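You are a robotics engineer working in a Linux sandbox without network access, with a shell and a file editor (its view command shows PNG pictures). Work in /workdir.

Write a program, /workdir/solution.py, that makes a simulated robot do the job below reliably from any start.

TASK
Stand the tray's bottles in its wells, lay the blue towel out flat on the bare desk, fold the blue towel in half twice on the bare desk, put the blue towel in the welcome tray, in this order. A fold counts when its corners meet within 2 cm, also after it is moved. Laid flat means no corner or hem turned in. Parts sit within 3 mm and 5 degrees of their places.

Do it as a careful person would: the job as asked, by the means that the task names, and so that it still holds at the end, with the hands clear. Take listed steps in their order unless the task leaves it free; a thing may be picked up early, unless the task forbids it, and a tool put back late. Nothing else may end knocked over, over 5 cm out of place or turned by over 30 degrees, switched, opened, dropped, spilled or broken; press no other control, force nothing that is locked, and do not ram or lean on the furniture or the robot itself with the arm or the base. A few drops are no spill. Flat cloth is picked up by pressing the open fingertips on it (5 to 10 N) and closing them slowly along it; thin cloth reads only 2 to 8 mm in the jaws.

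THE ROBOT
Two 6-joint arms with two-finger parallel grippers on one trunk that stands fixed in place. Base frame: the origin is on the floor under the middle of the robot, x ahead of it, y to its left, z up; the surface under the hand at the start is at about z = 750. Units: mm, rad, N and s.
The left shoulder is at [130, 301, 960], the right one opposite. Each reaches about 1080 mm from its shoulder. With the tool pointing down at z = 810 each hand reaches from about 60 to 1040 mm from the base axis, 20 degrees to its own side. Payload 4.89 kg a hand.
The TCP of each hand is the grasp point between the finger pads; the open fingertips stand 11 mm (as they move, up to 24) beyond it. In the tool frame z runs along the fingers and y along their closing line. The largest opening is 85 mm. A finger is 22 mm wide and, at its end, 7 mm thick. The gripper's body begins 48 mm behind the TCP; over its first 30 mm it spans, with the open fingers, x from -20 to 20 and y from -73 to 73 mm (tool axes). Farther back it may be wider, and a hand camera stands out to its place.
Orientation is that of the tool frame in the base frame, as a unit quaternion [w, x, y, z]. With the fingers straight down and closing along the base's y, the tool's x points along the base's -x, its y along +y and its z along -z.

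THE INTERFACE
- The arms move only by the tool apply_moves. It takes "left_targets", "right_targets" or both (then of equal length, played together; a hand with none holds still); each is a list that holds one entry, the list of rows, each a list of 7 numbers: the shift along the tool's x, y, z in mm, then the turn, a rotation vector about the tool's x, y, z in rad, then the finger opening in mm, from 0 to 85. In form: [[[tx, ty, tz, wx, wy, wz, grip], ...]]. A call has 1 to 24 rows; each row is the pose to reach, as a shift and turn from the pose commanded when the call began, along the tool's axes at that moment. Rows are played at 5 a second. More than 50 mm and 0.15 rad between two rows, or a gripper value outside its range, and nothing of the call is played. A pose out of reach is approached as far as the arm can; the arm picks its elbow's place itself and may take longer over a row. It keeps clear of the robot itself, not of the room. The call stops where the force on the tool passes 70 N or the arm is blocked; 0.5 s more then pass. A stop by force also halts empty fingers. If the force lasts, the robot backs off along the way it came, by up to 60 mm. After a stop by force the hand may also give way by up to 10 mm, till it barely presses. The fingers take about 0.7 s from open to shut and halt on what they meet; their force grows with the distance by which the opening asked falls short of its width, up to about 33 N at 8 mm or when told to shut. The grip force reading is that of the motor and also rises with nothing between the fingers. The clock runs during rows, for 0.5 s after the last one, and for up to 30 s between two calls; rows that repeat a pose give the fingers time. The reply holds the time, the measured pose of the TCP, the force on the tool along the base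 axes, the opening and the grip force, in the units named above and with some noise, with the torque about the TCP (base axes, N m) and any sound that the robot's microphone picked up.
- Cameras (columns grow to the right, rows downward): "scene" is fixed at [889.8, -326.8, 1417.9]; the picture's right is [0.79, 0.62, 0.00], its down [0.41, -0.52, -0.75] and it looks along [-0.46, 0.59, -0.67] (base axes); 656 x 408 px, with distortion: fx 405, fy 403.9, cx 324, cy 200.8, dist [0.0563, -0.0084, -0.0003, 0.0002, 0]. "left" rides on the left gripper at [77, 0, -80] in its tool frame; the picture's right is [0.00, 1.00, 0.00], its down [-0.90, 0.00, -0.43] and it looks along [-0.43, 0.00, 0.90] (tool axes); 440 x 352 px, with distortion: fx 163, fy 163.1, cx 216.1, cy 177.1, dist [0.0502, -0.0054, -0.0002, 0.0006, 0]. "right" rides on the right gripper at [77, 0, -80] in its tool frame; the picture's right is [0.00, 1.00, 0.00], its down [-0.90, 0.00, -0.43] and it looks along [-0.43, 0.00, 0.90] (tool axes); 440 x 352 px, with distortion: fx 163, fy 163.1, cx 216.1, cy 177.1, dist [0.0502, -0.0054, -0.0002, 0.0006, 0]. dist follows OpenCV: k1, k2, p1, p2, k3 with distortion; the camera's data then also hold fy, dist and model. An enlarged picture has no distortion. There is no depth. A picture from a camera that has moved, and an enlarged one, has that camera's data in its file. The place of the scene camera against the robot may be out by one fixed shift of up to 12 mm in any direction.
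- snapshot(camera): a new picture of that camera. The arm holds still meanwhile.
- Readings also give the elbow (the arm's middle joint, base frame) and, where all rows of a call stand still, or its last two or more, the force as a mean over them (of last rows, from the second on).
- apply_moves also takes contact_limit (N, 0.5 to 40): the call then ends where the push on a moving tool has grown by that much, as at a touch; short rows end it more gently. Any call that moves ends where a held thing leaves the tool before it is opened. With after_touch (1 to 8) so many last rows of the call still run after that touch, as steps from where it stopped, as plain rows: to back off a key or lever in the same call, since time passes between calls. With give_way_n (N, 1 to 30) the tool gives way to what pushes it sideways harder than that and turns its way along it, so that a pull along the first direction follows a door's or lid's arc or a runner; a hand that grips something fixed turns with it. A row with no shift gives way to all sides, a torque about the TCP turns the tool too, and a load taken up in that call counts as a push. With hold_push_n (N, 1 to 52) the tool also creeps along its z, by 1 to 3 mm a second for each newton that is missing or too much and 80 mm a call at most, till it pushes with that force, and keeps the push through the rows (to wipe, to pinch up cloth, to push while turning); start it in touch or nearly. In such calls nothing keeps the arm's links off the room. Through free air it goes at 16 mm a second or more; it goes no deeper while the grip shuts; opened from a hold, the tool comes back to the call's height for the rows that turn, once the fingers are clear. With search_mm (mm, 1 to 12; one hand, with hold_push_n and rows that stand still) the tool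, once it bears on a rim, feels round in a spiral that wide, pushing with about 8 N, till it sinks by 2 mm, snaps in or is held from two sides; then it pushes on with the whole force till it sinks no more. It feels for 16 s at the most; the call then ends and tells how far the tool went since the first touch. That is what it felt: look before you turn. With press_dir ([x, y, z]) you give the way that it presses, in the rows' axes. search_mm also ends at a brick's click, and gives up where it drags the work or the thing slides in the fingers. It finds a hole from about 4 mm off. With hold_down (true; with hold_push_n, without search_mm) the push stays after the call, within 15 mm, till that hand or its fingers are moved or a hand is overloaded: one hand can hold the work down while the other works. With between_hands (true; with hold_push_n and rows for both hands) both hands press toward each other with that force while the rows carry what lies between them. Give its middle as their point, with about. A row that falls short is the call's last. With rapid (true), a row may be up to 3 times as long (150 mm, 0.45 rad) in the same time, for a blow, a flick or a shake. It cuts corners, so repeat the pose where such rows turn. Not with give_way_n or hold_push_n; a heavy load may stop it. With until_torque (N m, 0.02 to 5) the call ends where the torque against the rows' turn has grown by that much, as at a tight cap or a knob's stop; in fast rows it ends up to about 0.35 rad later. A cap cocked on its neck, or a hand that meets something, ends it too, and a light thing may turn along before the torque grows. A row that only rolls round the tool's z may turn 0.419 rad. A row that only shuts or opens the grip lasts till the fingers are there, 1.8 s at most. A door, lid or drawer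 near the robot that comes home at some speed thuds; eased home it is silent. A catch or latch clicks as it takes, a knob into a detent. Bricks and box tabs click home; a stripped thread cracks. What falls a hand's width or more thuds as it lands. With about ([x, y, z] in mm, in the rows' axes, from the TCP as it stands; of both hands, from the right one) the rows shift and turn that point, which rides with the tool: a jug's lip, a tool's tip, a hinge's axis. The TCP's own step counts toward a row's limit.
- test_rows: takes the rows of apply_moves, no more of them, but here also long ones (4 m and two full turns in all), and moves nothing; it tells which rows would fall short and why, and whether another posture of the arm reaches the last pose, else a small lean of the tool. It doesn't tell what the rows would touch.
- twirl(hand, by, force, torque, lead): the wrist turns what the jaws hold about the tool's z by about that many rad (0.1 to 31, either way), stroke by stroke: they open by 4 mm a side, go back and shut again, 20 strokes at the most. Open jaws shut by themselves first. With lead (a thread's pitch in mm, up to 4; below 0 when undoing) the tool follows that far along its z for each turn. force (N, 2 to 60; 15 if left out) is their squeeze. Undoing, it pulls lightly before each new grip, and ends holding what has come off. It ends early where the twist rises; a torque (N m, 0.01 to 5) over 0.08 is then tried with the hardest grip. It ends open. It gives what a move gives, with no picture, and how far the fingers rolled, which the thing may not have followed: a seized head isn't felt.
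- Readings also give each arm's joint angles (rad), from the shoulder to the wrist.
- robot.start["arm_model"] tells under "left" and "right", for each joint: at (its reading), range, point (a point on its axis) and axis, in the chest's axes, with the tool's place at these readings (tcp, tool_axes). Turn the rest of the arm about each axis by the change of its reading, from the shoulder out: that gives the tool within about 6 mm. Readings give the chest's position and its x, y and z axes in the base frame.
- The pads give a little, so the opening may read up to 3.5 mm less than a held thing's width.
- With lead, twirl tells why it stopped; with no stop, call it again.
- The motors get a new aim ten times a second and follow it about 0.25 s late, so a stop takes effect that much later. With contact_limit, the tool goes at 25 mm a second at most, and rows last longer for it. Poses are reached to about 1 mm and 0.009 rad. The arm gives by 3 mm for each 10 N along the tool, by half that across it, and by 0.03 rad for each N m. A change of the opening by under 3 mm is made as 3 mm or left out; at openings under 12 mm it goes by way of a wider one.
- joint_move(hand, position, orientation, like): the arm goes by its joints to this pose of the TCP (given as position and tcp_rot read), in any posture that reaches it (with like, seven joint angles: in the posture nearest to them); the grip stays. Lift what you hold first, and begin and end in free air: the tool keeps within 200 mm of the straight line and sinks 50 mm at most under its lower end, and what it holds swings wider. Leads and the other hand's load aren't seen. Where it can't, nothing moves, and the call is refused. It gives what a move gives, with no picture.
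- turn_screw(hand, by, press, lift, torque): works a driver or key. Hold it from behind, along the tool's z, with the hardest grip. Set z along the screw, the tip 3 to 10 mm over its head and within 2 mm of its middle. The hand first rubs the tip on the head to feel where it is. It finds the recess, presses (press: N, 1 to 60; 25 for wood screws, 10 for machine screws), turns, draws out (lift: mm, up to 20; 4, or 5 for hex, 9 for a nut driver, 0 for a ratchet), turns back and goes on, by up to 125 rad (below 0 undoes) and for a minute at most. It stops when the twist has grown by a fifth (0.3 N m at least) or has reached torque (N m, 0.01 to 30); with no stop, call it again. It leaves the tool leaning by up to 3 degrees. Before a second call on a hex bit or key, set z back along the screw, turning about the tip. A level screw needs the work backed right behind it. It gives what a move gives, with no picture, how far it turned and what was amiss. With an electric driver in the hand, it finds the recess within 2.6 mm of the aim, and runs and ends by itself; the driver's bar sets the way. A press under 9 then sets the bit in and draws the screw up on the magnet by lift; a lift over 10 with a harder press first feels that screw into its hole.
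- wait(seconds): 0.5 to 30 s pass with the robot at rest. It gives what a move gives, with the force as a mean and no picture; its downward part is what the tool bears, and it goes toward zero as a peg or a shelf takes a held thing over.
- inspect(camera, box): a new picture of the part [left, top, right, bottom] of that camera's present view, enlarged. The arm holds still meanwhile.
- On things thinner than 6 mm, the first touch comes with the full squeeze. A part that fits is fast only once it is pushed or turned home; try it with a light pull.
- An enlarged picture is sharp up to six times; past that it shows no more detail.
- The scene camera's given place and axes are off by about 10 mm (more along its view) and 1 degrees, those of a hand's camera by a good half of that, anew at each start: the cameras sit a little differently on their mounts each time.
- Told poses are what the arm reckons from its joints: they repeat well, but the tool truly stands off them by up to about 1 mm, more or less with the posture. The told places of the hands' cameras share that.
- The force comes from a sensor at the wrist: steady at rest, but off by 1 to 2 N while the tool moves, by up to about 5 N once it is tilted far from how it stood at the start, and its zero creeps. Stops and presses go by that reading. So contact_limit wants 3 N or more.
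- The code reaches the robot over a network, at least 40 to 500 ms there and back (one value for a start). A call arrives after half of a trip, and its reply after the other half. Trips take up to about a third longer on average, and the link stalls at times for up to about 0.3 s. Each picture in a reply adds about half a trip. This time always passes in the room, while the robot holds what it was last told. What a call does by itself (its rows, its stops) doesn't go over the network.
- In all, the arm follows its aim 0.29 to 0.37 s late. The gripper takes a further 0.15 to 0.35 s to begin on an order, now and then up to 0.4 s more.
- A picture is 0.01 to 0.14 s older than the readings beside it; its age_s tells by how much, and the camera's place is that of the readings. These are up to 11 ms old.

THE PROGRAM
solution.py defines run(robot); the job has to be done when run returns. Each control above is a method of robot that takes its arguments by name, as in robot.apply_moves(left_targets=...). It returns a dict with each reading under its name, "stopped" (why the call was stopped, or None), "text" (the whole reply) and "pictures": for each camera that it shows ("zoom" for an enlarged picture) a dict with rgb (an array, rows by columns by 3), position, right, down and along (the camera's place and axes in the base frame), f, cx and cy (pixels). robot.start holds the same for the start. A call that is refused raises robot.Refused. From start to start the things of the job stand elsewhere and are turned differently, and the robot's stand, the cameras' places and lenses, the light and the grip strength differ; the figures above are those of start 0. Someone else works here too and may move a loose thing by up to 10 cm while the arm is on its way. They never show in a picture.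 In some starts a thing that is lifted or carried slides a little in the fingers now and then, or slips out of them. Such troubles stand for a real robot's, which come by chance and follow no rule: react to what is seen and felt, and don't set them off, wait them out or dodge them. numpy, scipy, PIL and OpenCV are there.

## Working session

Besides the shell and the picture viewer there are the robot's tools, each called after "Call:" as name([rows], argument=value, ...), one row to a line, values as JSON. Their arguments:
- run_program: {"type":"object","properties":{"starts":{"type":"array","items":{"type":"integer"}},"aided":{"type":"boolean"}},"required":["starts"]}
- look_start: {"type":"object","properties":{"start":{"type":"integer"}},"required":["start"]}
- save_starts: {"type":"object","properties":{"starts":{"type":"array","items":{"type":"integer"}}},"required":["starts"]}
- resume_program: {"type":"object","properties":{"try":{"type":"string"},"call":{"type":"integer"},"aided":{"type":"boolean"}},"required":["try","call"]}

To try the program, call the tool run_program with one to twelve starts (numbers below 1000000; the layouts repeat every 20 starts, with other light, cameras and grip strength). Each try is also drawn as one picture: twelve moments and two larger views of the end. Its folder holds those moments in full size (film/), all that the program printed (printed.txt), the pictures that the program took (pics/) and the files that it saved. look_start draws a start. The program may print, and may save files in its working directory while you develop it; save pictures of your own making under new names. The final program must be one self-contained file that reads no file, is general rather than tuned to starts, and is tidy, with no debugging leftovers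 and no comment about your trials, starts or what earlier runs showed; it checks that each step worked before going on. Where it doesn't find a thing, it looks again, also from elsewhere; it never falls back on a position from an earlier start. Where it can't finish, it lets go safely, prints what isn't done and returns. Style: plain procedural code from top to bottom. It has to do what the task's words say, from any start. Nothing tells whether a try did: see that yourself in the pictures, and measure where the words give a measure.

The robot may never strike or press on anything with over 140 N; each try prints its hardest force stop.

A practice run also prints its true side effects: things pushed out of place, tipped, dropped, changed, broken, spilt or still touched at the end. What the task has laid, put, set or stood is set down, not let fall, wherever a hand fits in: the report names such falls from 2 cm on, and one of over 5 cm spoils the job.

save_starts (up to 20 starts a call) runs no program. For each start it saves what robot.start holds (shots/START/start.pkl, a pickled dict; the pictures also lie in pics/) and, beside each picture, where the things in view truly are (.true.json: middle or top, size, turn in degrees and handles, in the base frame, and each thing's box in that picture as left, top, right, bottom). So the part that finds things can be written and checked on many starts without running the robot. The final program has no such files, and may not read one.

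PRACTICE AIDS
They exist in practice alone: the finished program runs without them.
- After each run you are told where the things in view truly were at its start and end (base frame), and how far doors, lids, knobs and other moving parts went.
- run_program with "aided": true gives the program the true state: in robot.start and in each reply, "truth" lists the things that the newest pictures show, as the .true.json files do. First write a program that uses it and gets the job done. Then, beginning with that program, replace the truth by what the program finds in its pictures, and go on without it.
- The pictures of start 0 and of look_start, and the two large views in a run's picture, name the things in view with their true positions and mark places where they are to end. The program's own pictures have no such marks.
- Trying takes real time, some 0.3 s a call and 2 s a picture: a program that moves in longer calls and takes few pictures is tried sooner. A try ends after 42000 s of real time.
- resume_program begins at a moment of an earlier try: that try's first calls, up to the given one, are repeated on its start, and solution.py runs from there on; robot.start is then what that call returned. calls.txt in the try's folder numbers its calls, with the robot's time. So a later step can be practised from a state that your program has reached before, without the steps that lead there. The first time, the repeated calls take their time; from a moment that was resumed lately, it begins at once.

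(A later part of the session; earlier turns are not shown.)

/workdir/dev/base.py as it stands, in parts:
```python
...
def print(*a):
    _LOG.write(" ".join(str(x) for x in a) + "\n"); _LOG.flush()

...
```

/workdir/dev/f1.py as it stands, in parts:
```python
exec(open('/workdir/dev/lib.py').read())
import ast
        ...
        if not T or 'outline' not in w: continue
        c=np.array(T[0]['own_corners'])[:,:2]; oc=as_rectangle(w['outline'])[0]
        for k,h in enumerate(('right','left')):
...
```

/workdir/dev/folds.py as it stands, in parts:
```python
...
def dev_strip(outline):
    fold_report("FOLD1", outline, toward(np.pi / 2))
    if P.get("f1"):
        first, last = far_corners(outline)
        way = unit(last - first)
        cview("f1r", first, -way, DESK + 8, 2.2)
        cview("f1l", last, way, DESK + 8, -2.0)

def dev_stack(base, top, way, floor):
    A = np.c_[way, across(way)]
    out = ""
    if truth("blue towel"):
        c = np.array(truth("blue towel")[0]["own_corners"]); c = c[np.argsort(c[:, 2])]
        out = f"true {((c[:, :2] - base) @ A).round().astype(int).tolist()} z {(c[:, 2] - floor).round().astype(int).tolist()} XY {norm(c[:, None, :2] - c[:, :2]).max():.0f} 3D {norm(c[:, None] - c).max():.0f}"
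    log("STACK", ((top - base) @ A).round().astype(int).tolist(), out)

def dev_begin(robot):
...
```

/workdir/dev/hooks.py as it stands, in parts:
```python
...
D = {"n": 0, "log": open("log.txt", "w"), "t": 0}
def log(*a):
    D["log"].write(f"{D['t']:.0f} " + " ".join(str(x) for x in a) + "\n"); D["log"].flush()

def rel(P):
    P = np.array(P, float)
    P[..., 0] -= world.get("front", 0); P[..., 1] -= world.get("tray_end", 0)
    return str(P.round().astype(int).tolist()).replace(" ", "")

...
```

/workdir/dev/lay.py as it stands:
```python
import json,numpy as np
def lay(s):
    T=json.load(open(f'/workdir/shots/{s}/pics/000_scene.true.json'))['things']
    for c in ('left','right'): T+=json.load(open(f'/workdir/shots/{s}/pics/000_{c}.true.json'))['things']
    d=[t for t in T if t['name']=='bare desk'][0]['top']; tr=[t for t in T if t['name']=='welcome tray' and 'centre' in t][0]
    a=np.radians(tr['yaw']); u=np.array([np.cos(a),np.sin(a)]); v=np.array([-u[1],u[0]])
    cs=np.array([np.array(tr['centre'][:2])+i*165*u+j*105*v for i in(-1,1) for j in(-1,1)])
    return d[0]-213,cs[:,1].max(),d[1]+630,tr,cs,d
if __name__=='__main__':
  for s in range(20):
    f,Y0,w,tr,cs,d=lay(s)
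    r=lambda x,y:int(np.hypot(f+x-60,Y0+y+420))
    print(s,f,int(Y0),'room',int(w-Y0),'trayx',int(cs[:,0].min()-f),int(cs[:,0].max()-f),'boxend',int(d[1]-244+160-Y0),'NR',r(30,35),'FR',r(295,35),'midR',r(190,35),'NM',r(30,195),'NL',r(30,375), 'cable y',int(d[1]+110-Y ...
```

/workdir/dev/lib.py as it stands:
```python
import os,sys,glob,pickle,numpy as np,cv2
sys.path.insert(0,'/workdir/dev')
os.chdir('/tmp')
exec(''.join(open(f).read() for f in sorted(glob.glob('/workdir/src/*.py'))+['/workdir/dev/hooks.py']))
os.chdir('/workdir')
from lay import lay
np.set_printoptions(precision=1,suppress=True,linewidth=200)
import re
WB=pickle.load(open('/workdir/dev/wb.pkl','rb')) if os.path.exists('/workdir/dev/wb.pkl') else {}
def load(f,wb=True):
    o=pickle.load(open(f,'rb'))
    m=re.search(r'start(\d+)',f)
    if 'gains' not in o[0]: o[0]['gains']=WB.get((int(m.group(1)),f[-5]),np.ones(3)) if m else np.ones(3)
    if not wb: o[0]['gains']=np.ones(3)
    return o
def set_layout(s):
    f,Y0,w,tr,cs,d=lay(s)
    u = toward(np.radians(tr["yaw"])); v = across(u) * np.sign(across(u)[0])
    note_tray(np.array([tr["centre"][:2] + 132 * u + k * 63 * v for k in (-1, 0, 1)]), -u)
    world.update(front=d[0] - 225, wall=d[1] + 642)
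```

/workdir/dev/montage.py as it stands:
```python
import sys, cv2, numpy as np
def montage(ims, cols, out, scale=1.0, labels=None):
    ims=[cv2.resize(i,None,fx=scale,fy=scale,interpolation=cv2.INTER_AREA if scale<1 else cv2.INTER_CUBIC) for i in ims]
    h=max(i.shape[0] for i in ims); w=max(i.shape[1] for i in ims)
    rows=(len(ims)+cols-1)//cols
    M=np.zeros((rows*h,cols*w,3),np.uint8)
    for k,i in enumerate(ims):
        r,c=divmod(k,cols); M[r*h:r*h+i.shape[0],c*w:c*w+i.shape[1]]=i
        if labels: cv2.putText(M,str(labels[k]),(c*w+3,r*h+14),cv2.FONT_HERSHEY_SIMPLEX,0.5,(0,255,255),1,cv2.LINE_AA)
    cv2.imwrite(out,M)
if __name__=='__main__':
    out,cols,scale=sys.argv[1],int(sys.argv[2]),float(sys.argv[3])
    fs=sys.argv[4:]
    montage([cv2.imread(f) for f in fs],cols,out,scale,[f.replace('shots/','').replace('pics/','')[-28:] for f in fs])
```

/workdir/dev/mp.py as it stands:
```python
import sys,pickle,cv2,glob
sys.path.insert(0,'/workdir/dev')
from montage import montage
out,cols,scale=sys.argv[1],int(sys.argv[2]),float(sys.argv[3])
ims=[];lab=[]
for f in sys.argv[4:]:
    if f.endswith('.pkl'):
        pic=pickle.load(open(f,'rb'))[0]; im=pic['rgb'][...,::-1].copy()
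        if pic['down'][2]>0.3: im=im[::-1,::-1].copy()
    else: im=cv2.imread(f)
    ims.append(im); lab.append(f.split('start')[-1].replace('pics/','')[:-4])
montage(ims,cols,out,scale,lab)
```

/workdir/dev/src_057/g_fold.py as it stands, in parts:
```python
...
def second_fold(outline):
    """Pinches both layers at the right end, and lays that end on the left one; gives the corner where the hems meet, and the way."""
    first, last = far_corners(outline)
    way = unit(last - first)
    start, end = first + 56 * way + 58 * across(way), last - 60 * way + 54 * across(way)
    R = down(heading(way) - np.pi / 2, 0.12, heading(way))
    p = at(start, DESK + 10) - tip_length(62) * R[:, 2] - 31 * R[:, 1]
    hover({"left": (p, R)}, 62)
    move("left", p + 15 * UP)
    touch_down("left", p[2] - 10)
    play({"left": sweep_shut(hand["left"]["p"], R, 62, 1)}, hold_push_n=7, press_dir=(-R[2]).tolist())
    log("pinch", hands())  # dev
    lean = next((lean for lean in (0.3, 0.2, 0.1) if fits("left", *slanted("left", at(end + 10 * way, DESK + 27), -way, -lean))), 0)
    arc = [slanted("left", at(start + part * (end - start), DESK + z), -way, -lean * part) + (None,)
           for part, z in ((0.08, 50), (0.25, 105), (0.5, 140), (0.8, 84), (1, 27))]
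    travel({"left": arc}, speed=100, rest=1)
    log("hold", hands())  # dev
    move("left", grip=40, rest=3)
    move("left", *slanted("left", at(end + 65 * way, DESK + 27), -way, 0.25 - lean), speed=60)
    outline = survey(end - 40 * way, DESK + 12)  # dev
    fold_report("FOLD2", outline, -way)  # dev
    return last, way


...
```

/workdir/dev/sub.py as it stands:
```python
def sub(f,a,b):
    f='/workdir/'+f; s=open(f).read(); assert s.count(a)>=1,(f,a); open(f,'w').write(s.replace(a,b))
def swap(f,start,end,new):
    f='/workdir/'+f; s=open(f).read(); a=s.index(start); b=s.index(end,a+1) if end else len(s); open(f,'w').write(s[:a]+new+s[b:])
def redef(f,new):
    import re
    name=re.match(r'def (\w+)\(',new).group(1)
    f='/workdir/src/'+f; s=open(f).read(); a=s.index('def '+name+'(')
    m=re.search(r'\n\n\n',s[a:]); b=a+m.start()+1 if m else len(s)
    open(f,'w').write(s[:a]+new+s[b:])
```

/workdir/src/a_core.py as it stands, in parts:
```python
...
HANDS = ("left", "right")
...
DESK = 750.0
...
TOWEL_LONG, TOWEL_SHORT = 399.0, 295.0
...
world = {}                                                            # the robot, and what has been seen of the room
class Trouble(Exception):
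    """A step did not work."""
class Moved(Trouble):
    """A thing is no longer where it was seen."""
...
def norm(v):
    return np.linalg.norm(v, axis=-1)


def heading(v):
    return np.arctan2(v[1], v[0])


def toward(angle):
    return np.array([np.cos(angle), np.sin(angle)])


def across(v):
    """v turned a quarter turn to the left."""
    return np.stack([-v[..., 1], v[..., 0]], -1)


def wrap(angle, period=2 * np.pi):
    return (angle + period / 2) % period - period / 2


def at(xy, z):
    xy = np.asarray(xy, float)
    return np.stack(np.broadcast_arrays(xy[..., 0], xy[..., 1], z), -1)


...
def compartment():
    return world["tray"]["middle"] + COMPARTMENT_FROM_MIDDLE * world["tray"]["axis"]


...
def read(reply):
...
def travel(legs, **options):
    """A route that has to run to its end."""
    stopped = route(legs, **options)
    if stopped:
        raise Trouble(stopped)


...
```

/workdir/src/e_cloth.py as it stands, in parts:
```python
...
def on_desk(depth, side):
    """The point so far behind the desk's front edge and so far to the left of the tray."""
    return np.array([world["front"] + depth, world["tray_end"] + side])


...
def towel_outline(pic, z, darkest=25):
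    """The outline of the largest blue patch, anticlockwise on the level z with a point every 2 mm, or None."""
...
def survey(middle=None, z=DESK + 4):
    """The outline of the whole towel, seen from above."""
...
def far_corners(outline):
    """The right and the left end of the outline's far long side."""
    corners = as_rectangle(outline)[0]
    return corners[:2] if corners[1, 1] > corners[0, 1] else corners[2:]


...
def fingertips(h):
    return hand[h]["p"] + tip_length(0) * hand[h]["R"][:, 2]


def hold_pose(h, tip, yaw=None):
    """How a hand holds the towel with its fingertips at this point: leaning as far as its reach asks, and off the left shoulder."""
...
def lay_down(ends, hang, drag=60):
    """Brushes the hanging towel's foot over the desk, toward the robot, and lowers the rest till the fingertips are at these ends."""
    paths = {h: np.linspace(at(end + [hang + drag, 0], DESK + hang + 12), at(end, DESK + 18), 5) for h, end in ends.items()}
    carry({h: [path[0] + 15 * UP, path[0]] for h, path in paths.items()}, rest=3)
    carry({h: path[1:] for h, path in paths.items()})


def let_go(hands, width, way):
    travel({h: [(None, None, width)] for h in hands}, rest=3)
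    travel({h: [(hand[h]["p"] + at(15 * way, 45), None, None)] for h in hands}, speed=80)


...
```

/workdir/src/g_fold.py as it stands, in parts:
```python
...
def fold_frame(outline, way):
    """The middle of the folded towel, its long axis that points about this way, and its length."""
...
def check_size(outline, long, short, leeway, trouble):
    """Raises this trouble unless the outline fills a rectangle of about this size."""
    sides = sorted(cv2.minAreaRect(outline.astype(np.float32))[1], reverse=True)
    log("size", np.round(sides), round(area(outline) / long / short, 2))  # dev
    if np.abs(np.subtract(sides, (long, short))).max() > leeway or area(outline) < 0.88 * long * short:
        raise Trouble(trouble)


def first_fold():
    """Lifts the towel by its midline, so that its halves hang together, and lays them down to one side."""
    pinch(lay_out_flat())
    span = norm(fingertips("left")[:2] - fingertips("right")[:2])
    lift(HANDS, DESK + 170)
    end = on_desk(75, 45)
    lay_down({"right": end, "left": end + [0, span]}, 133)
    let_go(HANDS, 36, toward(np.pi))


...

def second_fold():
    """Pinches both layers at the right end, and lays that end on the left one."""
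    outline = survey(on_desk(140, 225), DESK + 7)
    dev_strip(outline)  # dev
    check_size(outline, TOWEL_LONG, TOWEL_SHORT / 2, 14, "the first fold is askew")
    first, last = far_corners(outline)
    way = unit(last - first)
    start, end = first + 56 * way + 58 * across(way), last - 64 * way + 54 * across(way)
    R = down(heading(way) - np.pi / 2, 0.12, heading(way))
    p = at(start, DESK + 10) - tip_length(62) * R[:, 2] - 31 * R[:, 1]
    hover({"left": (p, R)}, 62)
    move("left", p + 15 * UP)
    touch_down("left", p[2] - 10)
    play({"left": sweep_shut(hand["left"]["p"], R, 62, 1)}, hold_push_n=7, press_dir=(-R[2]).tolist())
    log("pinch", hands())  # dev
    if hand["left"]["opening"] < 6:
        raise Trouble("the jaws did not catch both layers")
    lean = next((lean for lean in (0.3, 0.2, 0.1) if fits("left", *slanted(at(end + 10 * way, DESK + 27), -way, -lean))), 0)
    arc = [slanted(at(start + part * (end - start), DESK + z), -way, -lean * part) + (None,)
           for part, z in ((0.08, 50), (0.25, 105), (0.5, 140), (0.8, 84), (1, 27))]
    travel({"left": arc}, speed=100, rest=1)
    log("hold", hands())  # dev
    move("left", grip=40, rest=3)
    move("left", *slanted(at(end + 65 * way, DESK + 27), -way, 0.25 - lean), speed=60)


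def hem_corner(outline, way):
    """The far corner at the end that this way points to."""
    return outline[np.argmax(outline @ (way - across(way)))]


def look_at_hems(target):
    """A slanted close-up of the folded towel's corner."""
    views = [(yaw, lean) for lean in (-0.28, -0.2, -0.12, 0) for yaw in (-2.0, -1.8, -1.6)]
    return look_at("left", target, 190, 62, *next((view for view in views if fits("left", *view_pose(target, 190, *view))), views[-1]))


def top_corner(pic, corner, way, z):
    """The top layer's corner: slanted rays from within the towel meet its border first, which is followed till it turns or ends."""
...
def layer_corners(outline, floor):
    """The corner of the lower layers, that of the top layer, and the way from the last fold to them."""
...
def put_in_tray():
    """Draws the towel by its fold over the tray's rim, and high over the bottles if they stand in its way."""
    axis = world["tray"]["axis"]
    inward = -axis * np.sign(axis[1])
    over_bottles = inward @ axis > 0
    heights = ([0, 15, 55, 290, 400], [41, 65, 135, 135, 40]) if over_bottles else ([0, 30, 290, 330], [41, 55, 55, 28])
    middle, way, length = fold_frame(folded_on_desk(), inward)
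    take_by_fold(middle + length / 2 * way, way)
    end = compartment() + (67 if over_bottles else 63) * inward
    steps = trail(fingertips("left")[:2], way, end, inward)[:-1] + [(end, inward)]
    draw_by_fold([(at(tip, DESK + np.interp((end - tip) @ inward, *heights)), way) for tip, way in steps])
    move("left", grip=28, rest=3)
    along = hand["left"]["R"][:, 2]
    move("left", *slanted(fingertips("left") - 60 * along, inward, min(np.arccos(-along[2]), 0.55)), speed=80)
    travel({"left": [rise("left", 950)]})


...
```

```bash
cd /workdir && sed -n 140,150p runs/094_start212/calls.txt | cut -c1-150; python3 - <<'E'
import sys; sys.path.insert(0,'dev')
from sub import *
sub('src/g_fold.py','''def first_fold():''','''def smooth_ends(ends):
    """Strokes along both ends from the fold outward, just over the cloth, which drives any ripple out of the upper layer."""
    strokes = ((40, 60), (40, 15), (130, 15), (130, 60))
    travel({h: [(*hold_pose(h, at(end + [depth, 0], DESK + z))[:2], 0) for depth, z in strokes] for h, end in ends.items()}, speed=80)


def first_fold():''')
sub('src/g_fold.py','''    end = on_desk(75, 45)
    lay_down({"right": end, "left": end + [0, span]}, 133)
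    let_go(HANDS, 36, toward(np.pi))
''','''    ends = {"right": on_desk(75, 45), "left": on_desk(75, 45 + span)}
    lay_down(ends, 133)
    let_go(HANDS, 36, toward(np.pi))
    smooth_ends(ends)
''')
E
cat > dev/r_smooth.py <<'E'

def run(robot):
    world["robot"] = robot
    read(robot.start)
    dev_begin(robot)
    ends = {h: fingertips(h)[:2] + [15, 0] for h in HANDS}
    log(rel(list(ends.values())))
    smooth_ends(ends)
    dev_strip(survey(on_desk(140, 225), DESK + 7))
E
dev/b.sh "pkl='094_start212/148_l.pkl', step=0" dev/r_smooth.py
```

```text
140 293.2 s apply_moves
141 295.8 s apply_moves
142 298.9 s apply_moves
143 301.1 s apply_moves
144 302.4 s apply_moves
145 307.8 s apply_moves
146 308.9 s wait
147 312.5 s apply_moves
148 312.6 s inspect
149 315.4 s apply_moves
150 315.4 s inspect
built
```

Call:
resume_program(try="094_start212", call=144, aided=true)

```text
start 212: the program ran to its end; ended at 317 s after 5 calls; force stops 0; side effects: none; picture: runs/095_start212/film.png
truly, at the start (base frame, mm): welcome tray middle [568.0, 104.0, 764.0], turned -91.0 degrees; mouthwash bottle middle [549.0, 209.0, 798.0], turned -91.0 degrees; mouthwash bottle middle [593.0, 137.0, 798.0], turned -91.0 degrees; mouthwash bottle middle [552.0, 65.0, 798.0], turned -91.0 degrees; blue towel middle [591.0, 472.0, 771.0], its own corners [[595.0, 518.0, 753.0], [672.0, 414.0, 753.0], [604.0, 350.0, 756.0], [484.0, 551.0, 753.0]], 29% lying open; bare desk top [665.0, 294.0, 750.0], turned -90.0 degrees; welcome tray top [568.0, 137.0, 756.0], turned -91.0 degrees
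truly, at the end (base frame, mm): welcome tray middle [568.0, 104.0, 764.0], turned -91.0 degrees; mouthwash bottle middle [501.0, -27.0, 798.0], turned -92.0 degrees; mouthwash bottle middle [565.0, -28.0, 798.0], turned -93.0 degrees; mouthwash bottle middle [630.0, -29.0, 798.0], turned -102.0 degrees; blue towel middle [580.0, 494.0, 756.0], its own corners [[651.0, 687.0, 754.0], [642.0, 293.0, 753.0], [649.0, 302.0, 758.0], [639.0, 693.0, 759.0]], 50% lying open; bare desk top [665.0, 294.0, 750.0], turned -90.0 degrees; welcome tray top [568.0, 137.0, 756.0], turned -91.0 degrees
```

```bash
cd /workdir; cat runs/095*/log.txt
```

```text
302 [[75,403],[75,46]]
312 lag [5]
317 survey 58 open 0.5 top 781 [[211,418,754],[202,24,753],[209,33,758],[199,424,759]] PAIRS 14
317 FOLD1 call 5 len 399 widths [147, 146, 148] sides [404, 142, 382, 143] area 0.495 top-bottom [9, -7] [6, 12] z [3, 4, 8, 9]
```

```bash
cd /workdir && ls runs/095*/film | head -20; python3 dev/mp.py view/a.png 2 1.5 runs/094_start212/148_l.pkl runs/095*/005_l.pkl && echo ok
```

```text
00_0s.png
01_18s.png
02_38s.png
03_66s.png
04_84s.png
05_103s.png
06_122s.png
07_146s.png
08_175s.png
09_230s.png
10_278s.png
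11_317s.png
ok
```

View /workdir/view/a.png

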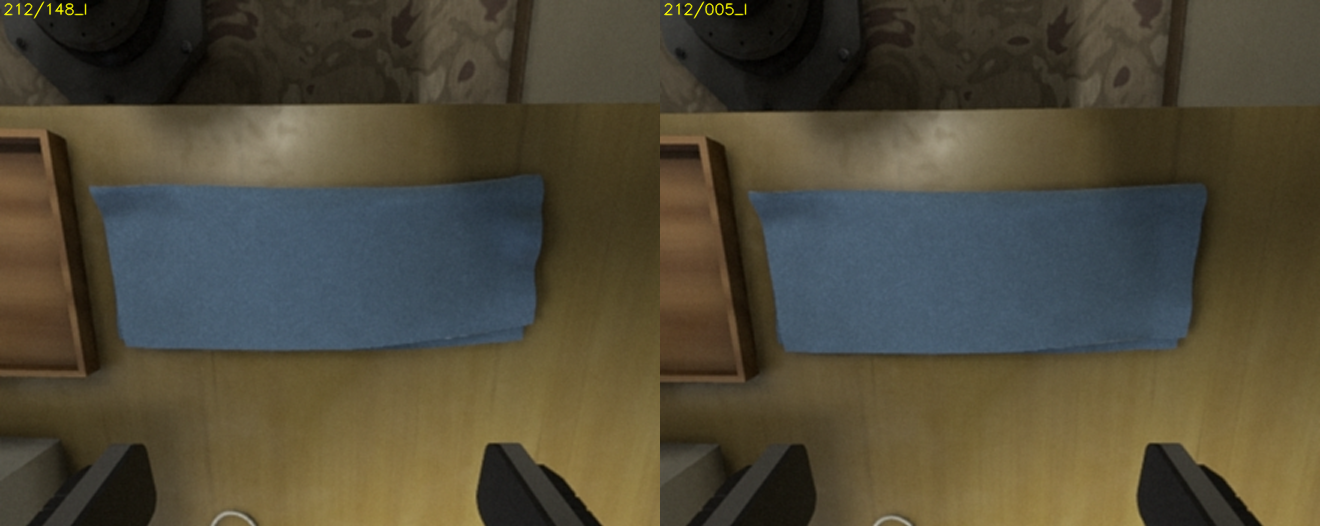

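```bash
cd /workdir && cat > dev/gap.py <<'E'
exec(open('/workdir/dev/lib.py').read())
import ast
def loc(f):
    pic,tr,hd,w=load(f); world.update(w)
    T=[t for t in tr if t['name']=='welcome tray' and 'centre' in t][0]
    u=toward(np.radians(T['yaw'])); c=np.array(T['centre'][:2])-33*u; u=u*np.sign(u[1])
    C=np.array([t for t in tr if t['name']=='blue towel'][0]['own_corners']); C=C[np.argsort(C[:,2])]
    o=towel_outline(pic,768); A=np.c_[u,across(u)]
    ol=(o-c)@A; m,al,ln=fold_frame(o,u); mid=((m-c)@A)[1]
    ends=[round(ol[np.abs(ol[:,1]-mid-s)<10,0].max()) for s in (-55,0,55)]
    return ((C[:,:2]-c)@A)[:,0].round().astype(int).tolist(),ends,round(np.degrees(wrap(heading(al)-heading(u)))),round((compartment()-c)@u,1)
for d in sorted(glob.glob('runs/'+sys.argv[1]+'*')):
    if not os.path.exists(d+'/log.txt'): continue
    L=open(d+'/log.txt').read()
    n=re.findall(r'TRAY call (\d+)',L); g=re.search(r'fold gripped l(\[.*?\])o=(\S+)',L); f2=re.findall(r'FOLD2 call (\d+) len (\d+)',L)
    if not n or not f2: continue
    try:
        pic,tr,hd,w=load(f'{d}/{int(f2[-1][0]):03d}_l.pkl')
        C=np.array([t for t in tr if t['name']=='blue towel'][0]['own_corners']); C=C[np.argsort(C[:,2])]
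        m,al,ln=fold_frame(towel_outline(pic,762),toward(-np.pi/2))
        print(d[5:].replace('start',''),'L' if int(d.split('start')[1])%20 in(17,18) else ' ','len',f2[-1][1],'true',round((m+ln/2*al-C[0,:2])@al),'o',g.group(2),*loc(f'{d}/{int(n[0]):03d}_l.pkl'),'->',loc(f'{d}/{int(n[-1]):03d}_l.pkl')[0])
    except Exception as e: print(d,e)
E
python3 dev/gap.py '0[6-9]' | sed 's/, /,/g'
```

```text
060_18 L len 196 true 197 o 7.7 [112,121,93,69] [120,118,114] 1 -0.7 -> [112,124,124,116]
061_0   len 194 true 195 o 9.1 [104,103,87,71] [104,105,107] 0 -1.7 -> [104,114,113,108]
061_10   len 195 true 195 o 8.8 [108,108,88,75] [108,107,108] 2 -2.2 -> [108,116,106,123]
061_17 L len 199 true 193 o 8.0 [102,104,103,78] [105,109,107] 0 0.6 -> [102,112,115,108]
069_103   len 196 true 200 o 9.0 [102,102,88,77] [102,97,95] 5 -2.4 -> [102,105,103,96]
069_109   len 198 true 189 o 8.1 [103,105,90,78] [104,102,101] 1 -0.1 -> [103,114,107,104]
069_113   len 198 true 196 o 11.7 [110,111,92,77] [111,111,113] 1 0.4 -> [107,115,104,104]
069_115   len 196 true 189 o 9.7 [109,109,95,79] [108,105,100] 6 -1.1 -> [108,114,111,106]
069_118 L len 194 true 195 o 9.2 [112,117,93,75] [118,118,116] -1 1.2 -> [113,123,118,112]
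069_119   len 193 true 190 o 9.2 [109,109,93,76] [109,106,107] 3 -1.1 -> [109,116,115,108]
071_121   len 197 true 200 o 9.6 [112,113,96,82] [112,109,110] 2 -1.9 -> [112,123,118,113]
071_122   len 193 true 191 o 8.6 [107,107,91,76] [106,107,109] 0 -0.8 -> [107,112,112,106]
071_124   len 195 true 193 o 8.4 [101,102,88,74] [102,104,106] -1 0.1 -> [101,113,113,107]
071_125   len 197 true 197 o 8.8 [94,96,86,73] [97,100,105] -2 0.4 -> [95,102,103,94]
071_127   len 198 true 193 o 8.1 [107,106,91,73] [107,106,107] 3 -0.7 -> [107,117,116,109]
071_128   len 194 true 193 o 8.7 [106,107,92,77] [108,108,110] 1 -0.2 -> [107,114,106,101]
076_120   len 195 true 197 o 10.8 [102,103,83,69] [104,107,111] -1 -0.5 -> [103,119,117,113]
076_126   len 193 true 198 o 9.7 [106,104,86,70] [105,109,113] -2 0.5 -> [107,109,95,96]
076_129   len 195 true 197 o 9.2 [107,106,91,74] [106,105,106] 1 -0.4 -> [107,120,113,110]
076_130   len 200 true 181 o 8.8 [92,90,91,83] [99,95,96] 3 -0.8 -> [92,105,103,100]
076_131   len 199 true 195 o 7.2 [110,111,96,82] [111,107,105] 5 0.2 -> [110,120,115,109]
076_132   len 194 true 199 o 12.5 [112,111,88,75] [111,112,113] 0 0.3 -> [112,121,121,118]
076_134   len 193 true 193 o 11.6 [111,109,89,73] [109,108,107] 4 -0.3 -> [111,123,109,111]
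076_135   len 196 true 193 o 8.3 [105,104,91,77] [104,104,106] 2 -0.9 -> [105,121,121,116]
076_136   len 192 true 196 o 8.7 [101,101,81,69] [101,104,107] -1 -2.1 -> [101,115,100,105]
076_137 L len 195 true 199 o 10.4 [106,115,88,70] [117,118,116] -2 -0.0 -> [107,120,94,104]
076_139   len 195 true 192 o 8.3 [111,110,92,68] [109,106,103] 3 0.3 -> [111,123,123,120]
091_141   len 195 true 198 o 10.4 [118,116,99,84] [116,115,114] 3 -0.9 -> [119,123,116,111]
091_143   len 197 true 197 o 8.4 [115,115,100,83] [115,115,118] 2 -0.9 -> [115,124,119,111]
091_146   len 196 true 190 o 8.8 [114,115,97,84] [113,112,111] 2 -0.4 -> [114,123,121,118]
091_147   len 194 true 195 o 9.2 [111,112,95,85] [111,110,114] 2 -1.5 -> [112,123,111,107]
091_150   len 195 true 195 o 9.1 [120,120,103,88] [120,120,119] 2 -2.6 -> [120,124,113,109]
091_156   len 194 true 194 o 9.1 [113,113,98,85] [114,117,120] -1 -0.5 -> [113,124,115,110]
091_177 L len 196 true 196 o 8.4 [108,120,99,80] [120,120,115] -1 1.2 -> [108,122,119,114]
091_178 L len 197 true 192 o 9.9 [109,114,103,85] [117,120,118] -1 1.5 -> [123,110,124,120]
094_201   len 195 true 196 o 10.5 [120,121,104,90] [120,120,120] 3 -1.0 -> [120,123,117,114]
094_202   len 195 true 194 o 7.5 [119,121,105,90] [121,120,119] 3 -0.6 -> [119,124,117,112]
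094_204   len 195 true 195 o 10.7 [123,120,101,85] [121,121,119] 2 -0.3 -> [122,124,123,124]
094_207   len 195 true 195 o 11.5 [120,118,99,86] [121,120,120] 2 -0.7 -> [120,124,115,111]
094_209   len 196 true 195 o 8.8 [112,111,97,81] [110,109,108] 2 -1.4 -> [113,122,114,112]
094_212   len 197 true 191 o 9.6 [107,111,90,80] [111,112,116] -1 -0.9 -> [107,121,104,100]
094_214   len 195 true 196 o 9.9 [110,110,94,82] [109,113,117] 0 -0.2 -> [109,123,122,115]
094_215   len 197 true 196 o 12.0 [118,118,100,88] [118,117,118] 1 -1.9 -> [118,124,110,112]
094_217 L len 198 true 192 o 9.8 [107,114,103,88] [114,116,113] -1 1.7 -> [107,121,123,113]
094_218 L len 198 true 194 o 8.8 [107,113,103,90] [114,119,118] -3 0.5 -> [108,123,119,114]
094_219   len 203 true 192 o 8.4 [110,110,113,95] [114,111,107] 3 -0.3 -> [109,116,123,109]
```

```bash
cd /workdir && for r in 069_start103 071_start121 076_start120; do echo "#### $r"; sed -n '/^def stroke_top_layer/,/^def [a-z]*_[a-z]*(/p' runs/$r/solution.py | grep -v "^$" | head -14; grep -n "shift = \|norm(shift) <\|shift_top_layer(\|end = compartment\|bring_corners_together(folded" runs/$r/solution.py; done; for d in runs/069_start1{09,18} runs/071_start12{1,4,7} runs/076_start1{37,35}; do echo "# $d"; sed -n '/=== put_in/,$p' $d/log.txt | grep "STACK\|stroked" | sed 's/ r\[.*o=8[45].[0-9]//' | cut -c1-140; done
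```

```text
#### 069_start103
def stroke_top_layer(corner, way, shift):
    """Rests both open fingers lightly on the top layer, and slides it over the others, which the tray's wall holds back."""
    p = at(corner - 25 * way + 44 * across(way), TRAY_FLOOR + 15 + tip_length(50))
    R = down(heading(way) - np.pi)
    if not fits("left", p + at(shift, 0), R):
        R = down(heading(way))
    hover({"left": (p, R)}, 50)
    move("left", p + 25 * UP)
    touch_down("left", TRAY_FLOOR + 10, 3)
    log("touch", hands(), D["last"]["left_force"])  # dev
    move("left", hand["left"]["p"] + 2 * UP, rest=2)
    move("left", hand["left"]["p"] + at(shift, 0), speed=40, rest=2)
def bring_corners_together(outline, floor, shift_top_layer, gain):
    """Brings the top layer up to the corner of the others: it runs round the outside of the fold, and so lags behind."""
1268:        shift = corner + 4 * across(way) - top
1270:        if norm(shift) < 7.5:
1272:        shift_top_layer(top, way, shift * min(gain, 25 / norm(shift)))
1284:    bring_corners_together(folded_on_desk(), DESK, draw_top_layer, 1.0)
1314:    end = compartment() + 72 * inward
1334:    bring_corners_together(folded_in_tray(), TRAY_FLOOR, stroke_top_layer, 1.3)
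#### 071_start121
def stroke_top_layer(corner, way, shift, deeper):
    """Rests both open fingers lightly on the top layer, and slides it over the others, which the tray's wall holds back."""
    p = at(corner - 25 * way + 44 * across(way), TRAY_FLOOR + 15 + tip_length(50))
    R = down(heading(way) - np.pi)
    if not fits("left", p + at(shift, 0), R):
        R = down(heading(way))
    hover({"left": (p, R)}, 50)
    move("left", p + 25 * UP)
    touch_down("left", TRAY_FLOOR + 10, 3)
    move("left", hand["left"]["p"] + (2 - deeper) * UP, rest=2)
    move("left", hand["left"]["p"] + at(shift, 0), speed=40, rest=2)
    log("stroked", hands(), D["last"]["left_force"])  # dev
def bring_corners_together(outline, floor, shift_top_layer, gain):
    """Brings the top layer up to the corner of the others: it runs round the outside of the fold, and so lags behind."""
1287:        shift = corner + 4 * across(way) - top
1289:        if norm(shift) < np.interp(attempt, [4, 10], [7.5, 16]):
1294:        shift_top_layer(top, way, shift * min(gain, 25 / gap), deeper)
1306:    bring_corners_together(folded_on_desk(), DESK, draw_top_layer, 1.0)
1336:    end = compartment() + 72 * inward
1356:    bring_corners_together(folded_in_tray(), TRAY_FLOOR, stroke_top_layer, 1.3)
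#### 076_start120
def stroke_top_layer(corner, way, shift, deeper):
    """Rests both open fingers lightly on the top layer, and slides it over the others, which the tray's wall holds back."""
    p = at(corner - 25 * way + 44 * across(way), TRAY_FLOOR + 15 + tip_length(50))
    R = upright(p + at(shift, 0), way)
    hover({"left": (p, R)}, 50)
    move("left", p + 25 * UP)
    touch_down("left", TRAY_FLOOR + 10, 3)
    move("left", hand["left"]["p"] + (2 - deeper) * UP, rest=2)
    move("left", hand["left"]["p"] + at(shift, 0), speed=40, rest=2)
    log("stroked", hands(), D["last"]["left_force"])  # dev
def bring_corners_together(outline, floor, shift_top_layer, gain):
    """Brings the top layer up to the corner of the others: it runs round the outside of the fold, and so lags behind."""
    way = fold_frame(outline, toward(np.pi / 2))[1]
    corner, gap, deeper = hem_corner(outline, way), np.inf, 0.0
1303:        shift = corner + 4 * across(way) - top
1305:        if norm(shift) < np.interp(attempt, [4, 10], [7.5, 16]):
1310:        shift_top_layer(top, way, shift * min(gain, 25 / gap), deeper)
1322:    bring_corners_together(folded_on_desk(), DESK, draw_top_layer, 1.0)
1352:    end = compartment() + 72 * inward
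1372:    bring_corners_together(folded_in_tray(), TRAY_FLOOR, stroke_top_layer, 1.3)
# runs/069_start109
1028 STACK [-24, -7] true [[0, 8], [2, -1], [-13, -3], [-25, -6]] z [3, 8, 15, 22] XY 29 3D 35
1040 STACK [-13, -3] true [[-6, 6], [2, 0], [-11, -2], [-14, -2]] z [3, 9, 15, 21] XY 16 3D 21
1053 STACK [-10, 1] true [[-8, 5], [1, -1], [-9, -1], [-11, 3]] z [3, 9, 15, 23] XY 12 3D 20
1066 STACK [-9, 1] true [[-8, 5], [1, -1], [-8, 0], [-10, 2]] z [3, 9, 15, 23] XY 11 3D 20
1078 STACK [-7, 1] true [[-9, 3], [1, -2], [-5, 0], [-8, 2]] z [3, 8, 14, 23] XY 12 3D 20
# runs/069_start118
425 STACK [-40, 12] true [[-3, 8], [2, 0], [-22, 11], [-40, 12]] z [3, 8, 17, 24] XY 44 3D 47
438 STACK [-28, 8] true [[-6, 7], [3, -1], [-17, 9], [-26, 7]] z [3, 8, 16, 27] XY 30 3D 35
450 STACK [-18, 5] true [[-6, 6], [5, -1], [-11, 7], [-17, 5]] z [3, 8, 16, 26] XY 23 3D 29
463 STACK [-13, 5] true [[-6, 7], [5, -1], [-10, 8], [-13, 5]] z [3, 8, 16, 25] XY 19 3D 25
475 STACK [-8, 5] true [[-6, 7], [5, -1], [-3, 8], [-7, 5]] z [3, 7, 17, 26] XY 13 3D 23
488 STACK [-7, 4] true [[-6, 7], [5, -1], [-1, 8], [-6, 4]] z [3, 7, 17, 26] XY 13 3D 23
# runs/071_start121
456 STACK [-28, 3] true [[4, 9], [4, -1], [-13, 3], [-27, 2]] z [3, 9, 19, 26] XY 32 3D 39
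466 stroked l[183,-60,795]o=50.4 [0.3, -2.0, 1.8]
468 STACK [-18, 4] true [[-3, 8], [3, -1], [-11, 3], [-17, 3]] z [3, 9, 19, 26] XY 20 3D 27
477 stroked l[183,-45,795]o=50.4 [-0.1, -1.2, 1.4]
479 STACK [-17, 3] true [[-3, 8], [3, -1], [-10, 3], [-16, 2]] z [3, 9, 19, 25] XY 19 3D 26
488 stroked l[182,-45,794]o=50.4 [0.4, -1.6, 2.2]
491 STACK [-5, 3] true [[-4, 7], [6, -1], [1, 3], [-4, 3]] z [3, 9, 19, 26] XY 13 3D 23
# runs/071_start124
472 STACK [-26, 3] true [[1, 1], [2, -3], [-12, 4], [-26, 2]] z [3, 9, 17, 24] XY 28 3D 34
482 stroked l[156,-61,794]o=50.4 [0.4, -1.4, 1.5]
484 STACK [-15, 6] true [[-8, 1], [3, -2], [-7, 6], [-14, 4]] z [3, 8, 17, 26] XY 18 3D 25
494 stroked l[156,-47,794]o=50.4 [-0.4, -1.8, 1.5]
496 STACK [-10, 4] true [[-9, 2], [3, -1], [-6, 6], [-10, 4]] z [3, 8, 16, 25] XY 14 3D 22
505 stroked l[157,-47,795]o=50.0 [-0.8, -1.5, 0.8]
508 STACK [-3, 4] true [[-10, 1], [2, -2], [2, 4], [-4, 3]] z [3, 8, 16, 25] XY 12 3D 23
# runs/071_start127
891 STACK [-26, -3] true [[6, 10], [4, -2], [-11, -10], [-29, -2]] z [3, 11, 15, 21] XY 36 3D 41
900 stroked l[163,-62,794]o=50.5 [1.1, -2.8, 0.5]
902 STACK [-15, 0] true [[-5, 6], [3, -2], [1, -5], [-17, 1]] z [3, 10, 15, 21] XY 20 3D 23
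910 stroked l[158,-45,794]o=50.5 [0.4, -1.9, 0.0]
912 STACK [-3, 4] true [[-7, 6], [3, -2], [2, -5], [-5, 5]] z [3, 9, 15, 21] XY 14 3D 19
# runs/076_start137
457 STACK [-40, 0] true [[-7, -2], [2, -1], [-25, -1], [-43, 0]] z [3, 9, 15, 21] XY 45 3D 47
467 stroked l[165,-171,794]o=50.4 [1.0, -1.6, 0.8]
469 STACK [-33, -1] true [[-11, -3], [2, -1], [-24, -2], [-34, -1]] z [3, 8, 16, 22] XY 36 3D 39
478 stroked l[163,-159,795]o=50.4 [0.5, -1.2, 0.1]
481 STACK [-23, 2] true [[-11, -3], [2, 0], [-24, -2], [-25, 1]] z [3, 8, 15, 22] XY 27 3D 30
490 stroked l[162,-149,795]o=50.4 [1.0, -0.5, 0.5]
492 STACK [-13, 4] true [[-11, -3], [2, 0], [-24, -1], [-15, 4]] z [3, 8, 15, 22] XY 26 3D 27
507 STACK [-13, 4] true [[-11, -3], [2, -1], [-24, -1], [-15, 4]] z [3, 8, 15, 22] XY 26 3D 27
521 STACK [-13, 4] true [[-11, -3], [2, -1], [-24, 0], [-15, 4]] z [3, 8, 15, 22] XY 26 3D 27
535 STACK [-13, 4] true [[-11, -3], [2, -1], [-24, -1], [-15, 4]] z [3, 8, 15, 22] XY 26 3D 27
550 STACK [-13, 4] true [[-11, -3], [2, -1], [-24, 0], [-15, 4]] z [3, 8, 15, 22] XY 26 3D 27
564 STACK [-13, 4] true [[-11, -3], [2, -1], [-24, -1], [-15, 4]] z [3, 8, 15, 22] XY 26 3D 27
578 STACK [-13, 4] true [[-11, -3], [2, -1], [-24, -1], [-15, 4]] z [3, 8, 15, 22] XY 26 3D 27
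587 stroked l[161,-147,795]o=50.0 r[-41,-972,1059]o=50.4 [0.6, -1.1, 0.0]
590 STACK [-12, 5] true [[-11, -3], [2, 0], [-24, 0], [-13, 5]] z [3, 7, 15, 23] XY 26 3D 27
605 STACK [-13, 5] true [[-11, -3], [2, -1], [-24, -1], [-14, 5]] z [3, 7, 15, 23] XY 26 3D 27
# runs/076_start135
1886 STACK [-20, 3] true [[5, 4], [4, -1], [-9, 4], [-23, 2]] z [3, 8, 16, 21] XY 28 3D 33
1896 stroked l[184,-58,795]o=50.6 [-0.5, -1.6, -0.1]
1898 STACK [-15, 2] true [[-1, 3], [3, -2], [-7, 3], [-16, 2]] z [3, 8, 15, 21] XY 19 3D 23
1908 stroked l[183,-52,795]o=50.6 [-0.6, -1.7, 0.3]
1910 STACK [-13, 3] true [[-2, 3], [2, -2], [-7, 3], [-15, 3]] z [3, 8, 15, 21] XY 18 3D 22
1920 stroked l[183,-53,794]o=50.6 [-0.7, -1.8, 1.2]
1922 STACK [-11, 3] true [[-2, 3], [3, -2], [-6, 4], [-13, 3]] z [3, 8, 16, 21] XY 17 3D 21
1932 stroked l[182,-53,793]o=50.6 [-1.0, -2.5, 1.4]
1934 STACK [-8, 4] true [[-12, 2], [4, 0], [-5, 5], [-10, 4]] z [3, 6, 15, 21] XY 16 3D 21
1944 stroked l[182,-44,794]o=50.6 [-0.8, -1.8, 1.4]
1946 STACK [1, 4] true [[-12, 0], [4, -2], [5, 4], [-1, 3]] z [3, 6, 15, 21] XY 17 3D 21
```

```bash
cd /workdir && grep -B1 -h FOLD1 runs/0[6-9]*/log.txt | grep -v "^--" | paste - - | sed 's/.*open [0-9.]* top [0-9]* //; s/PAIRS.*len/len/; s/area.*top-bottom//; s/ z \[.*//' | python3 -c "
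import sys,re,ast
for l in sys.stdin:
    c=ast.literal_eval(l.split()[0]); c.sort(key=lambda p:p[1])
    print(sorted(p[0] for p in c[:2]),sorted(p[0] for p in c[2:]),' '.join(l.split()[3:]))
" | sed 's/, /,/g'
```

```text
[207,209] [201,208] widths [149,148,148] sides [404,144,402,147] [-1,-2] [-3,-7]
[199,203] [200,208] widths [142,152,149] sides [403,141,403,145] [-1,-4] [-1,-8]
[202,209] [192,205] widths [149,146,152] sides [398,148,396,151] [5,-7] [0,-13]
[204,209] [198,205] widths [144,150,147] sides [398,140,401,134] [-2,-5] [-3,-7]
[201,207] [194,202] widths [152,149,147] sides [400,151,403,136] [-1,-6] [-4,-8]
[205,208] [198,209] widths [151,149,153] sides [395,148,403,151] [3,-3] [4,-11]
[197,201] [200,205] widths [138,150,150] sides [401,137,400,149] [-1,-4] [-1,-5]
[200,207] [198,208] widths [143,150,141] sides [401,140,407,140] [3,-7] [2,-10]
[203,206] [198,203] widths [147,150,147] sides [405,144,403,147] [2,-3] [3,-5]
[196,207] [196,206] widths [144,151,147] sides [399,141,401,138] [-1,-11] [-3,-10]
[203,209] [196,206] widths [145,150,144] sides [408,144,405,135] [-2,-6] [-1,-10]
[205,211] [196,208] widths [143,150,147] sides [400,141,404,135] [-3,-6] [-4,-12]
[204,210] [196,203] widths [150,149,143] sides [399,149,400,141] [-1,-6] [-3,-7]
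[202,208] [202,206] widths [142,150,145] sides [407,141,400,140] [0,-6] [-2,-4]
[195,202] [199,208] widths [139,152,148] sides [408,138,402,145] [-2,-7] [-3,-9]
[192,212] [198,204] widths [149,147,141] sides [395,141,401,146] [-5,20] [5,-6]
[195,201] [200,204] widths [137,151,142] sides [409,137,402,139] [0,-6] [-2,-4]
[199,204] [202,208] widths [137,149,145] sides [400,139,401,144] [0,-5] [-2,-6]
[202,205] [198,205] widths [151,148,142] sides [400,134,404,149] [0,-3] [-3,-7]
[200,208] [199,206] widths [147,149,149] sides [401,146,402,146] [-1,-8] [0,-7]
[199,208] [172,194] widths [145,149,145] sides [400,143,403,138] [8,-9] [16,-22]
[200,205] [194,201] widths [147,148,150] sides [401,145,401,144] [2,-5] [-3,-7]
[203,208] [196,206] widths [141,149,146] sides [396,140,394,134] [-2,-5] [-6,-10]
[198,205] [198,202] widths [143,149,135] sides [401,134,410,138] [1,-7] [-2,-4]
[195,202] [201,206] widths [142,151,146] sides [400,142,403,140] [1,-7] [-3,-5]
[202,205] [201,206] widths [140,148,146] sides [402,140,398,143] [-1,-3] [0,-5]
[205,210] [198,204] widths [138,149,148] sides [408,136,401,146] [-1,-5] [-3,-6]
[202,210] [193,201] widths [149,147,136] sides [399,135,405,149] [1,-8] [4,-8]
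[200,211] [195,206] widths [152,150,145] sides [401,132,399,151] [-4,-11] [-4,-11]
[198,205] [198,206] widths [141,150,144] sides [401,136,406,141] [-1,-7] [-1,-8]
[201,208] [199,204] widths [148,151,147] sides [408,148,402,146] [-1,-7] [2,-5]
[198,207] [186,201] widths [151,146,146] sides [396,150,392,145] [5,-9] [2,15]
[200,205] [201,206] widths [143,151,145] sides [402,142,405,142] [1,-5] [-1,-5]
[199,206] [202,204] widths [143,150,149] sides [402,143,400,147] [0,-7] [-3,-2]
[198,208] [197,206] widths [150,150,150] sides [403,147,403,150] [0,-10] [1,-9]
[200,206] [198,202] widths [142,150,145] sides [409,138,404,144] [2,-6] [2,-4]
[203,206] [201,207] widths [151,147,148] sides [398,148,403,149] [-1,-3] [-1,-6]
[200,207] [200,205] widths [145,148,143] sides [401,138,403,144] [0,-7] [-2,-5]
[202,207] [197,205] widths [144,149,141] sides [406,138,401,142] [0,-5] [-1,-8]
[200,207] [192,203] widths [143,150,151] sides [399,140,399,145] [-3,-7] [-1,-11]
[197,203] [196,207] widths [152,150,145] sides [401,138,404,149] [0,-6] [-3,-11]
[197,203] [198,204] widths [148,149,139] sides [401,139,406,146] [0,-6] [0,-6]
[202,209] [187,204] widths [147,146,147] sides [398,142,386,145] [9,-7] [6,17]
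[202,208] [199,205] widths [145,150,145] sides [405,145,401,138] [-2,-6] [-1,-6]
[202,208] [197,200] widths [147,150,151] sides [402,148,402,148] [-1,-6] [-3,-3]
[204,210] [197,203] widths [143,150,147] sides [407,143,404,136] [-2,-6] [-2,-6]
[196,202] [199,206] widths [141,152,145] sides [408,139,403,140] [1,-6] [-1,-7]
[197,205] [197,202] widths [148,149,143] sides [401,142,408,148] [5,-8] [4,-5]
[202,209] [199,211] widths [147,146,148] sides [404,142,382,143] [9,-7] [6,12]
```

```bash
cd /workdir && python3 - <<'E'
import sys; sys.path.insert(0,'dev')
from sub import *
f='src/g_fold.py'
swap(f,'def smooth_ends','def first_fold','')
sub(f,'''    ends = {"right": on_desk(75, 45), "left": on_desk(75, 45 + span)}
    lay_down(ends, 133)
    let_go(HANDS, 36, toward(np.pi))
    smooth_ends(ends)
''','''    lay_down({"right": on_desk(75, 45), "left": on_desk(75, 45 + span)}, 133)
    let_go(HANDS, 36, toward(np.pi))
''')
redef('g_fold.py','''def layer_corners(outline, floor, thickness=26):
    """The corner of the lower layers and that of the top layer, at the towel's left end, and the way along it to that end."""
    way = fold_frame(outline, toward(np.pi / 2))[1]
    corner = hem_corner(outline, way)
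    pic = look_at_hems(at(corner - 20 * way + 15 * across(way), floor + thickness - 6))
    log("CV", "f1l" if thickness < 20 else "desk" if floor == DESK else "tray", D["n"] - 1, *np.round(corner, 1), *np.round(way, 4), floor + 20)  # dev
    seen = towel_outline(pic, floor + 4, 8)
    if seen is None or norm(hem_corner(seen, way) - corner) > 32:
        raise Moved("the towel is no longer where it was")
    corner = hem_corner(seen, way)
    top = top_corner(pic, corner, way, floor + thickness)
    dev_stack(corner, top, way, floor)  # dev
    return corner, top, way
''')
sub(f,'''def second_fold():
    """Pinches both layers at the right end, and lays that end on the left one."""
    outline = survey(on_desk(140, 225), DESK + 7)
    dev_strip(outline)  # dev
    check_size(outline, TOWEL_LONG, TOWEL_SHORT / 2, 14, "the first fold is askew")
    first, last = far_corners(outline)
''','''def folded_once():
    outline = survey(on_desk(140, 225), DESK + 7)
    dev_strip(outline)  # dev
    check_size(outline, TOWEL_LONG, TOWEL_SHORT / 2, 14, "the first fold is askew")
    corner, top, _ = layer_corners(outline, DESK, 12)
    if norm(corner - top) > 11:
        raise Trouble("the corners of the first fold do not meet")
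    return outline


def second_fold():
    """Pinches both layers at the right end, and lays that end on the left one."""
    first, last = far_corners(folded_once())
''')
sub(f,'last - 64 * way + 54','last - 60 * way + 54')
sub(f,'(67 if over_bottles else 63)','(65 if over_bottles else 63)')
E
cat > /tmp/t1.py <<'E'
exec(open('/workdir/dev/lib.py').read())
for d in sorted(glob.glob('runs/*')):
    if not os.path.exists(d+'/log.txt'): continue
    for l in open(d+'/log.txt'):
        if ' CV f1l' in l:
            n,*v=l.split()[3:]; v=np.array(v,float); corner,way=v[:2],v[2:4]
            pic,tr,hd,w=load(f'{d}/{int(n):03d}_l.pkl')
            c=hem_corner(towel_outline(pic,754,8),way); top=top_corner(pic,c,way,762); A=np.c_[way,across(way)]
            C=np.array([t for t in tr if t['name']=='blue towel'][0]['own_corners']); C=C[norm(C[:,:2]-c)<100]; C=C[np.argsort(C[:,2])]
            print(d,n,(top-c)@A,((C[:,:2]-c)@A).round().tolist())
E
cp /tmp/t1.py dev/f1cv.py; python3 /tmp/t1.py; grep -h leans runs/09[14]_start{177,178,217,218,201}/log.txt runs/076_start137/log.txt 2>/dev/null;  dev/b.sh "pkl='094_start212/148_l.pkl', step=4, impatience=3"
```

```text
runs/053_start18 24 [ 3.5 -1.5] [[3.0, 14.0], [0.0, -0.0]]
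runs/061_start0 152 [ 4.5 -1. ] [[6.0, 7.0], [3.0, 0.0]]
runs/061_start10 150 [ 4.5 -1. ] [[5.0, 9.0], [4.0, 1.0]]
runs/061_start17 270 [ 3.2 -2. ] [[3.0, 12.0], [3.0, -1.0]]
453 leans [0.87, 0.87, 0.87, 0.87, 0.85, 0.87, 0.87, 0.87, 0.87, 0.87, 0.87, 0.87]
533 leans [0.87, 0.87, 0.87, 0.87, 0.85, 0.87, 0.87, 0.87, 0.87, 0.87, 0.87, 0.87]
721 leans [0.87, 0.87, 0.87, 0.87, 0.85, 0.87, 0.87, 0.87, 0.87, 0.87, 0.87, 0.87]
406 leans [0.87, 0.87, 0.87, 0.87, 0.85, 0.87, 0.87, 0.87, 0.87, 0.87, 0.87, 0.87]
681 leans [0.87, 0.87, 0.87, 0.87, 0.87, 0.87, 0.87, 0.8, 0.56, 0.32]
422 leans [0.87, 0.87, 0.87, 0.87, 0.8, 0.85, 0.87, 0.87, 0.87, 0.87, 0.87, 0.87]
built
```

Call:
resume_program(try="094_start212", call=144, aided=true)

```text
start 212: the program ran to its end; ended at 500 s after 93 calls; force stops 0; side effects: none; picture: runs/096_start212/film.png
truly, at the start (base frame, mm): welcome tray middle [568.0, 104.0, 764.0], turned -91.0 degrees; mouthwash bottle middle [549.0, 209.0, 798.0], turned -91.0 degrees; mouthwash bottle middle [593.0, 137.0, 798.0], turned -91.0 degrees; mouthwash bottle middle [552.0, 65.0, 798.0], turned -91.0 degrees; blue towel middle [591.0, 472.0, 771.0], its own corners [[595.0, 518.0, 753.0], [672.0, 414.0, 753.0], [604.0, 350.0, 756.0], [484.0, 551.0, 753.0]], 29% lying open; bare desk top [665.0, 294.0, 750.0], turned -90.0 degrees; welcome tray top [568.0, 137.0, 756.0], turned -91.0 degrees
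truly, at the end (base frame, mm): welcome tray middle [568.0, 104.0, 764.0], turned -91.0 degrees; mouthwash bottle middle [501.0, -27.0, 798.0], turned -92.0 degrees; mouthwash bottle middle [565.0, -28.0, 798.0], turned -93.0 degrees; mouthwash bottle middle [630.0, -29.0, 798.0], turned -102.0 degrees; blue towel middle [569.0, 152.0, 769.0], its own corners [[644.0, 242.0, 761.0], [642.0, 241.0, 773.0], [636.0, 246.0, 771.0], [627.0, 259.0, 759.0]], 27% lying open; bare desk top [665.0, 294.0, 750.0], turned -90.0 degrees; welcome tray top [568.0, 137.0, 756.0], turned -91.0 degrees; white box middle [863.0, 50.0, 825.0], turned -93.0 degrees
Done.
```

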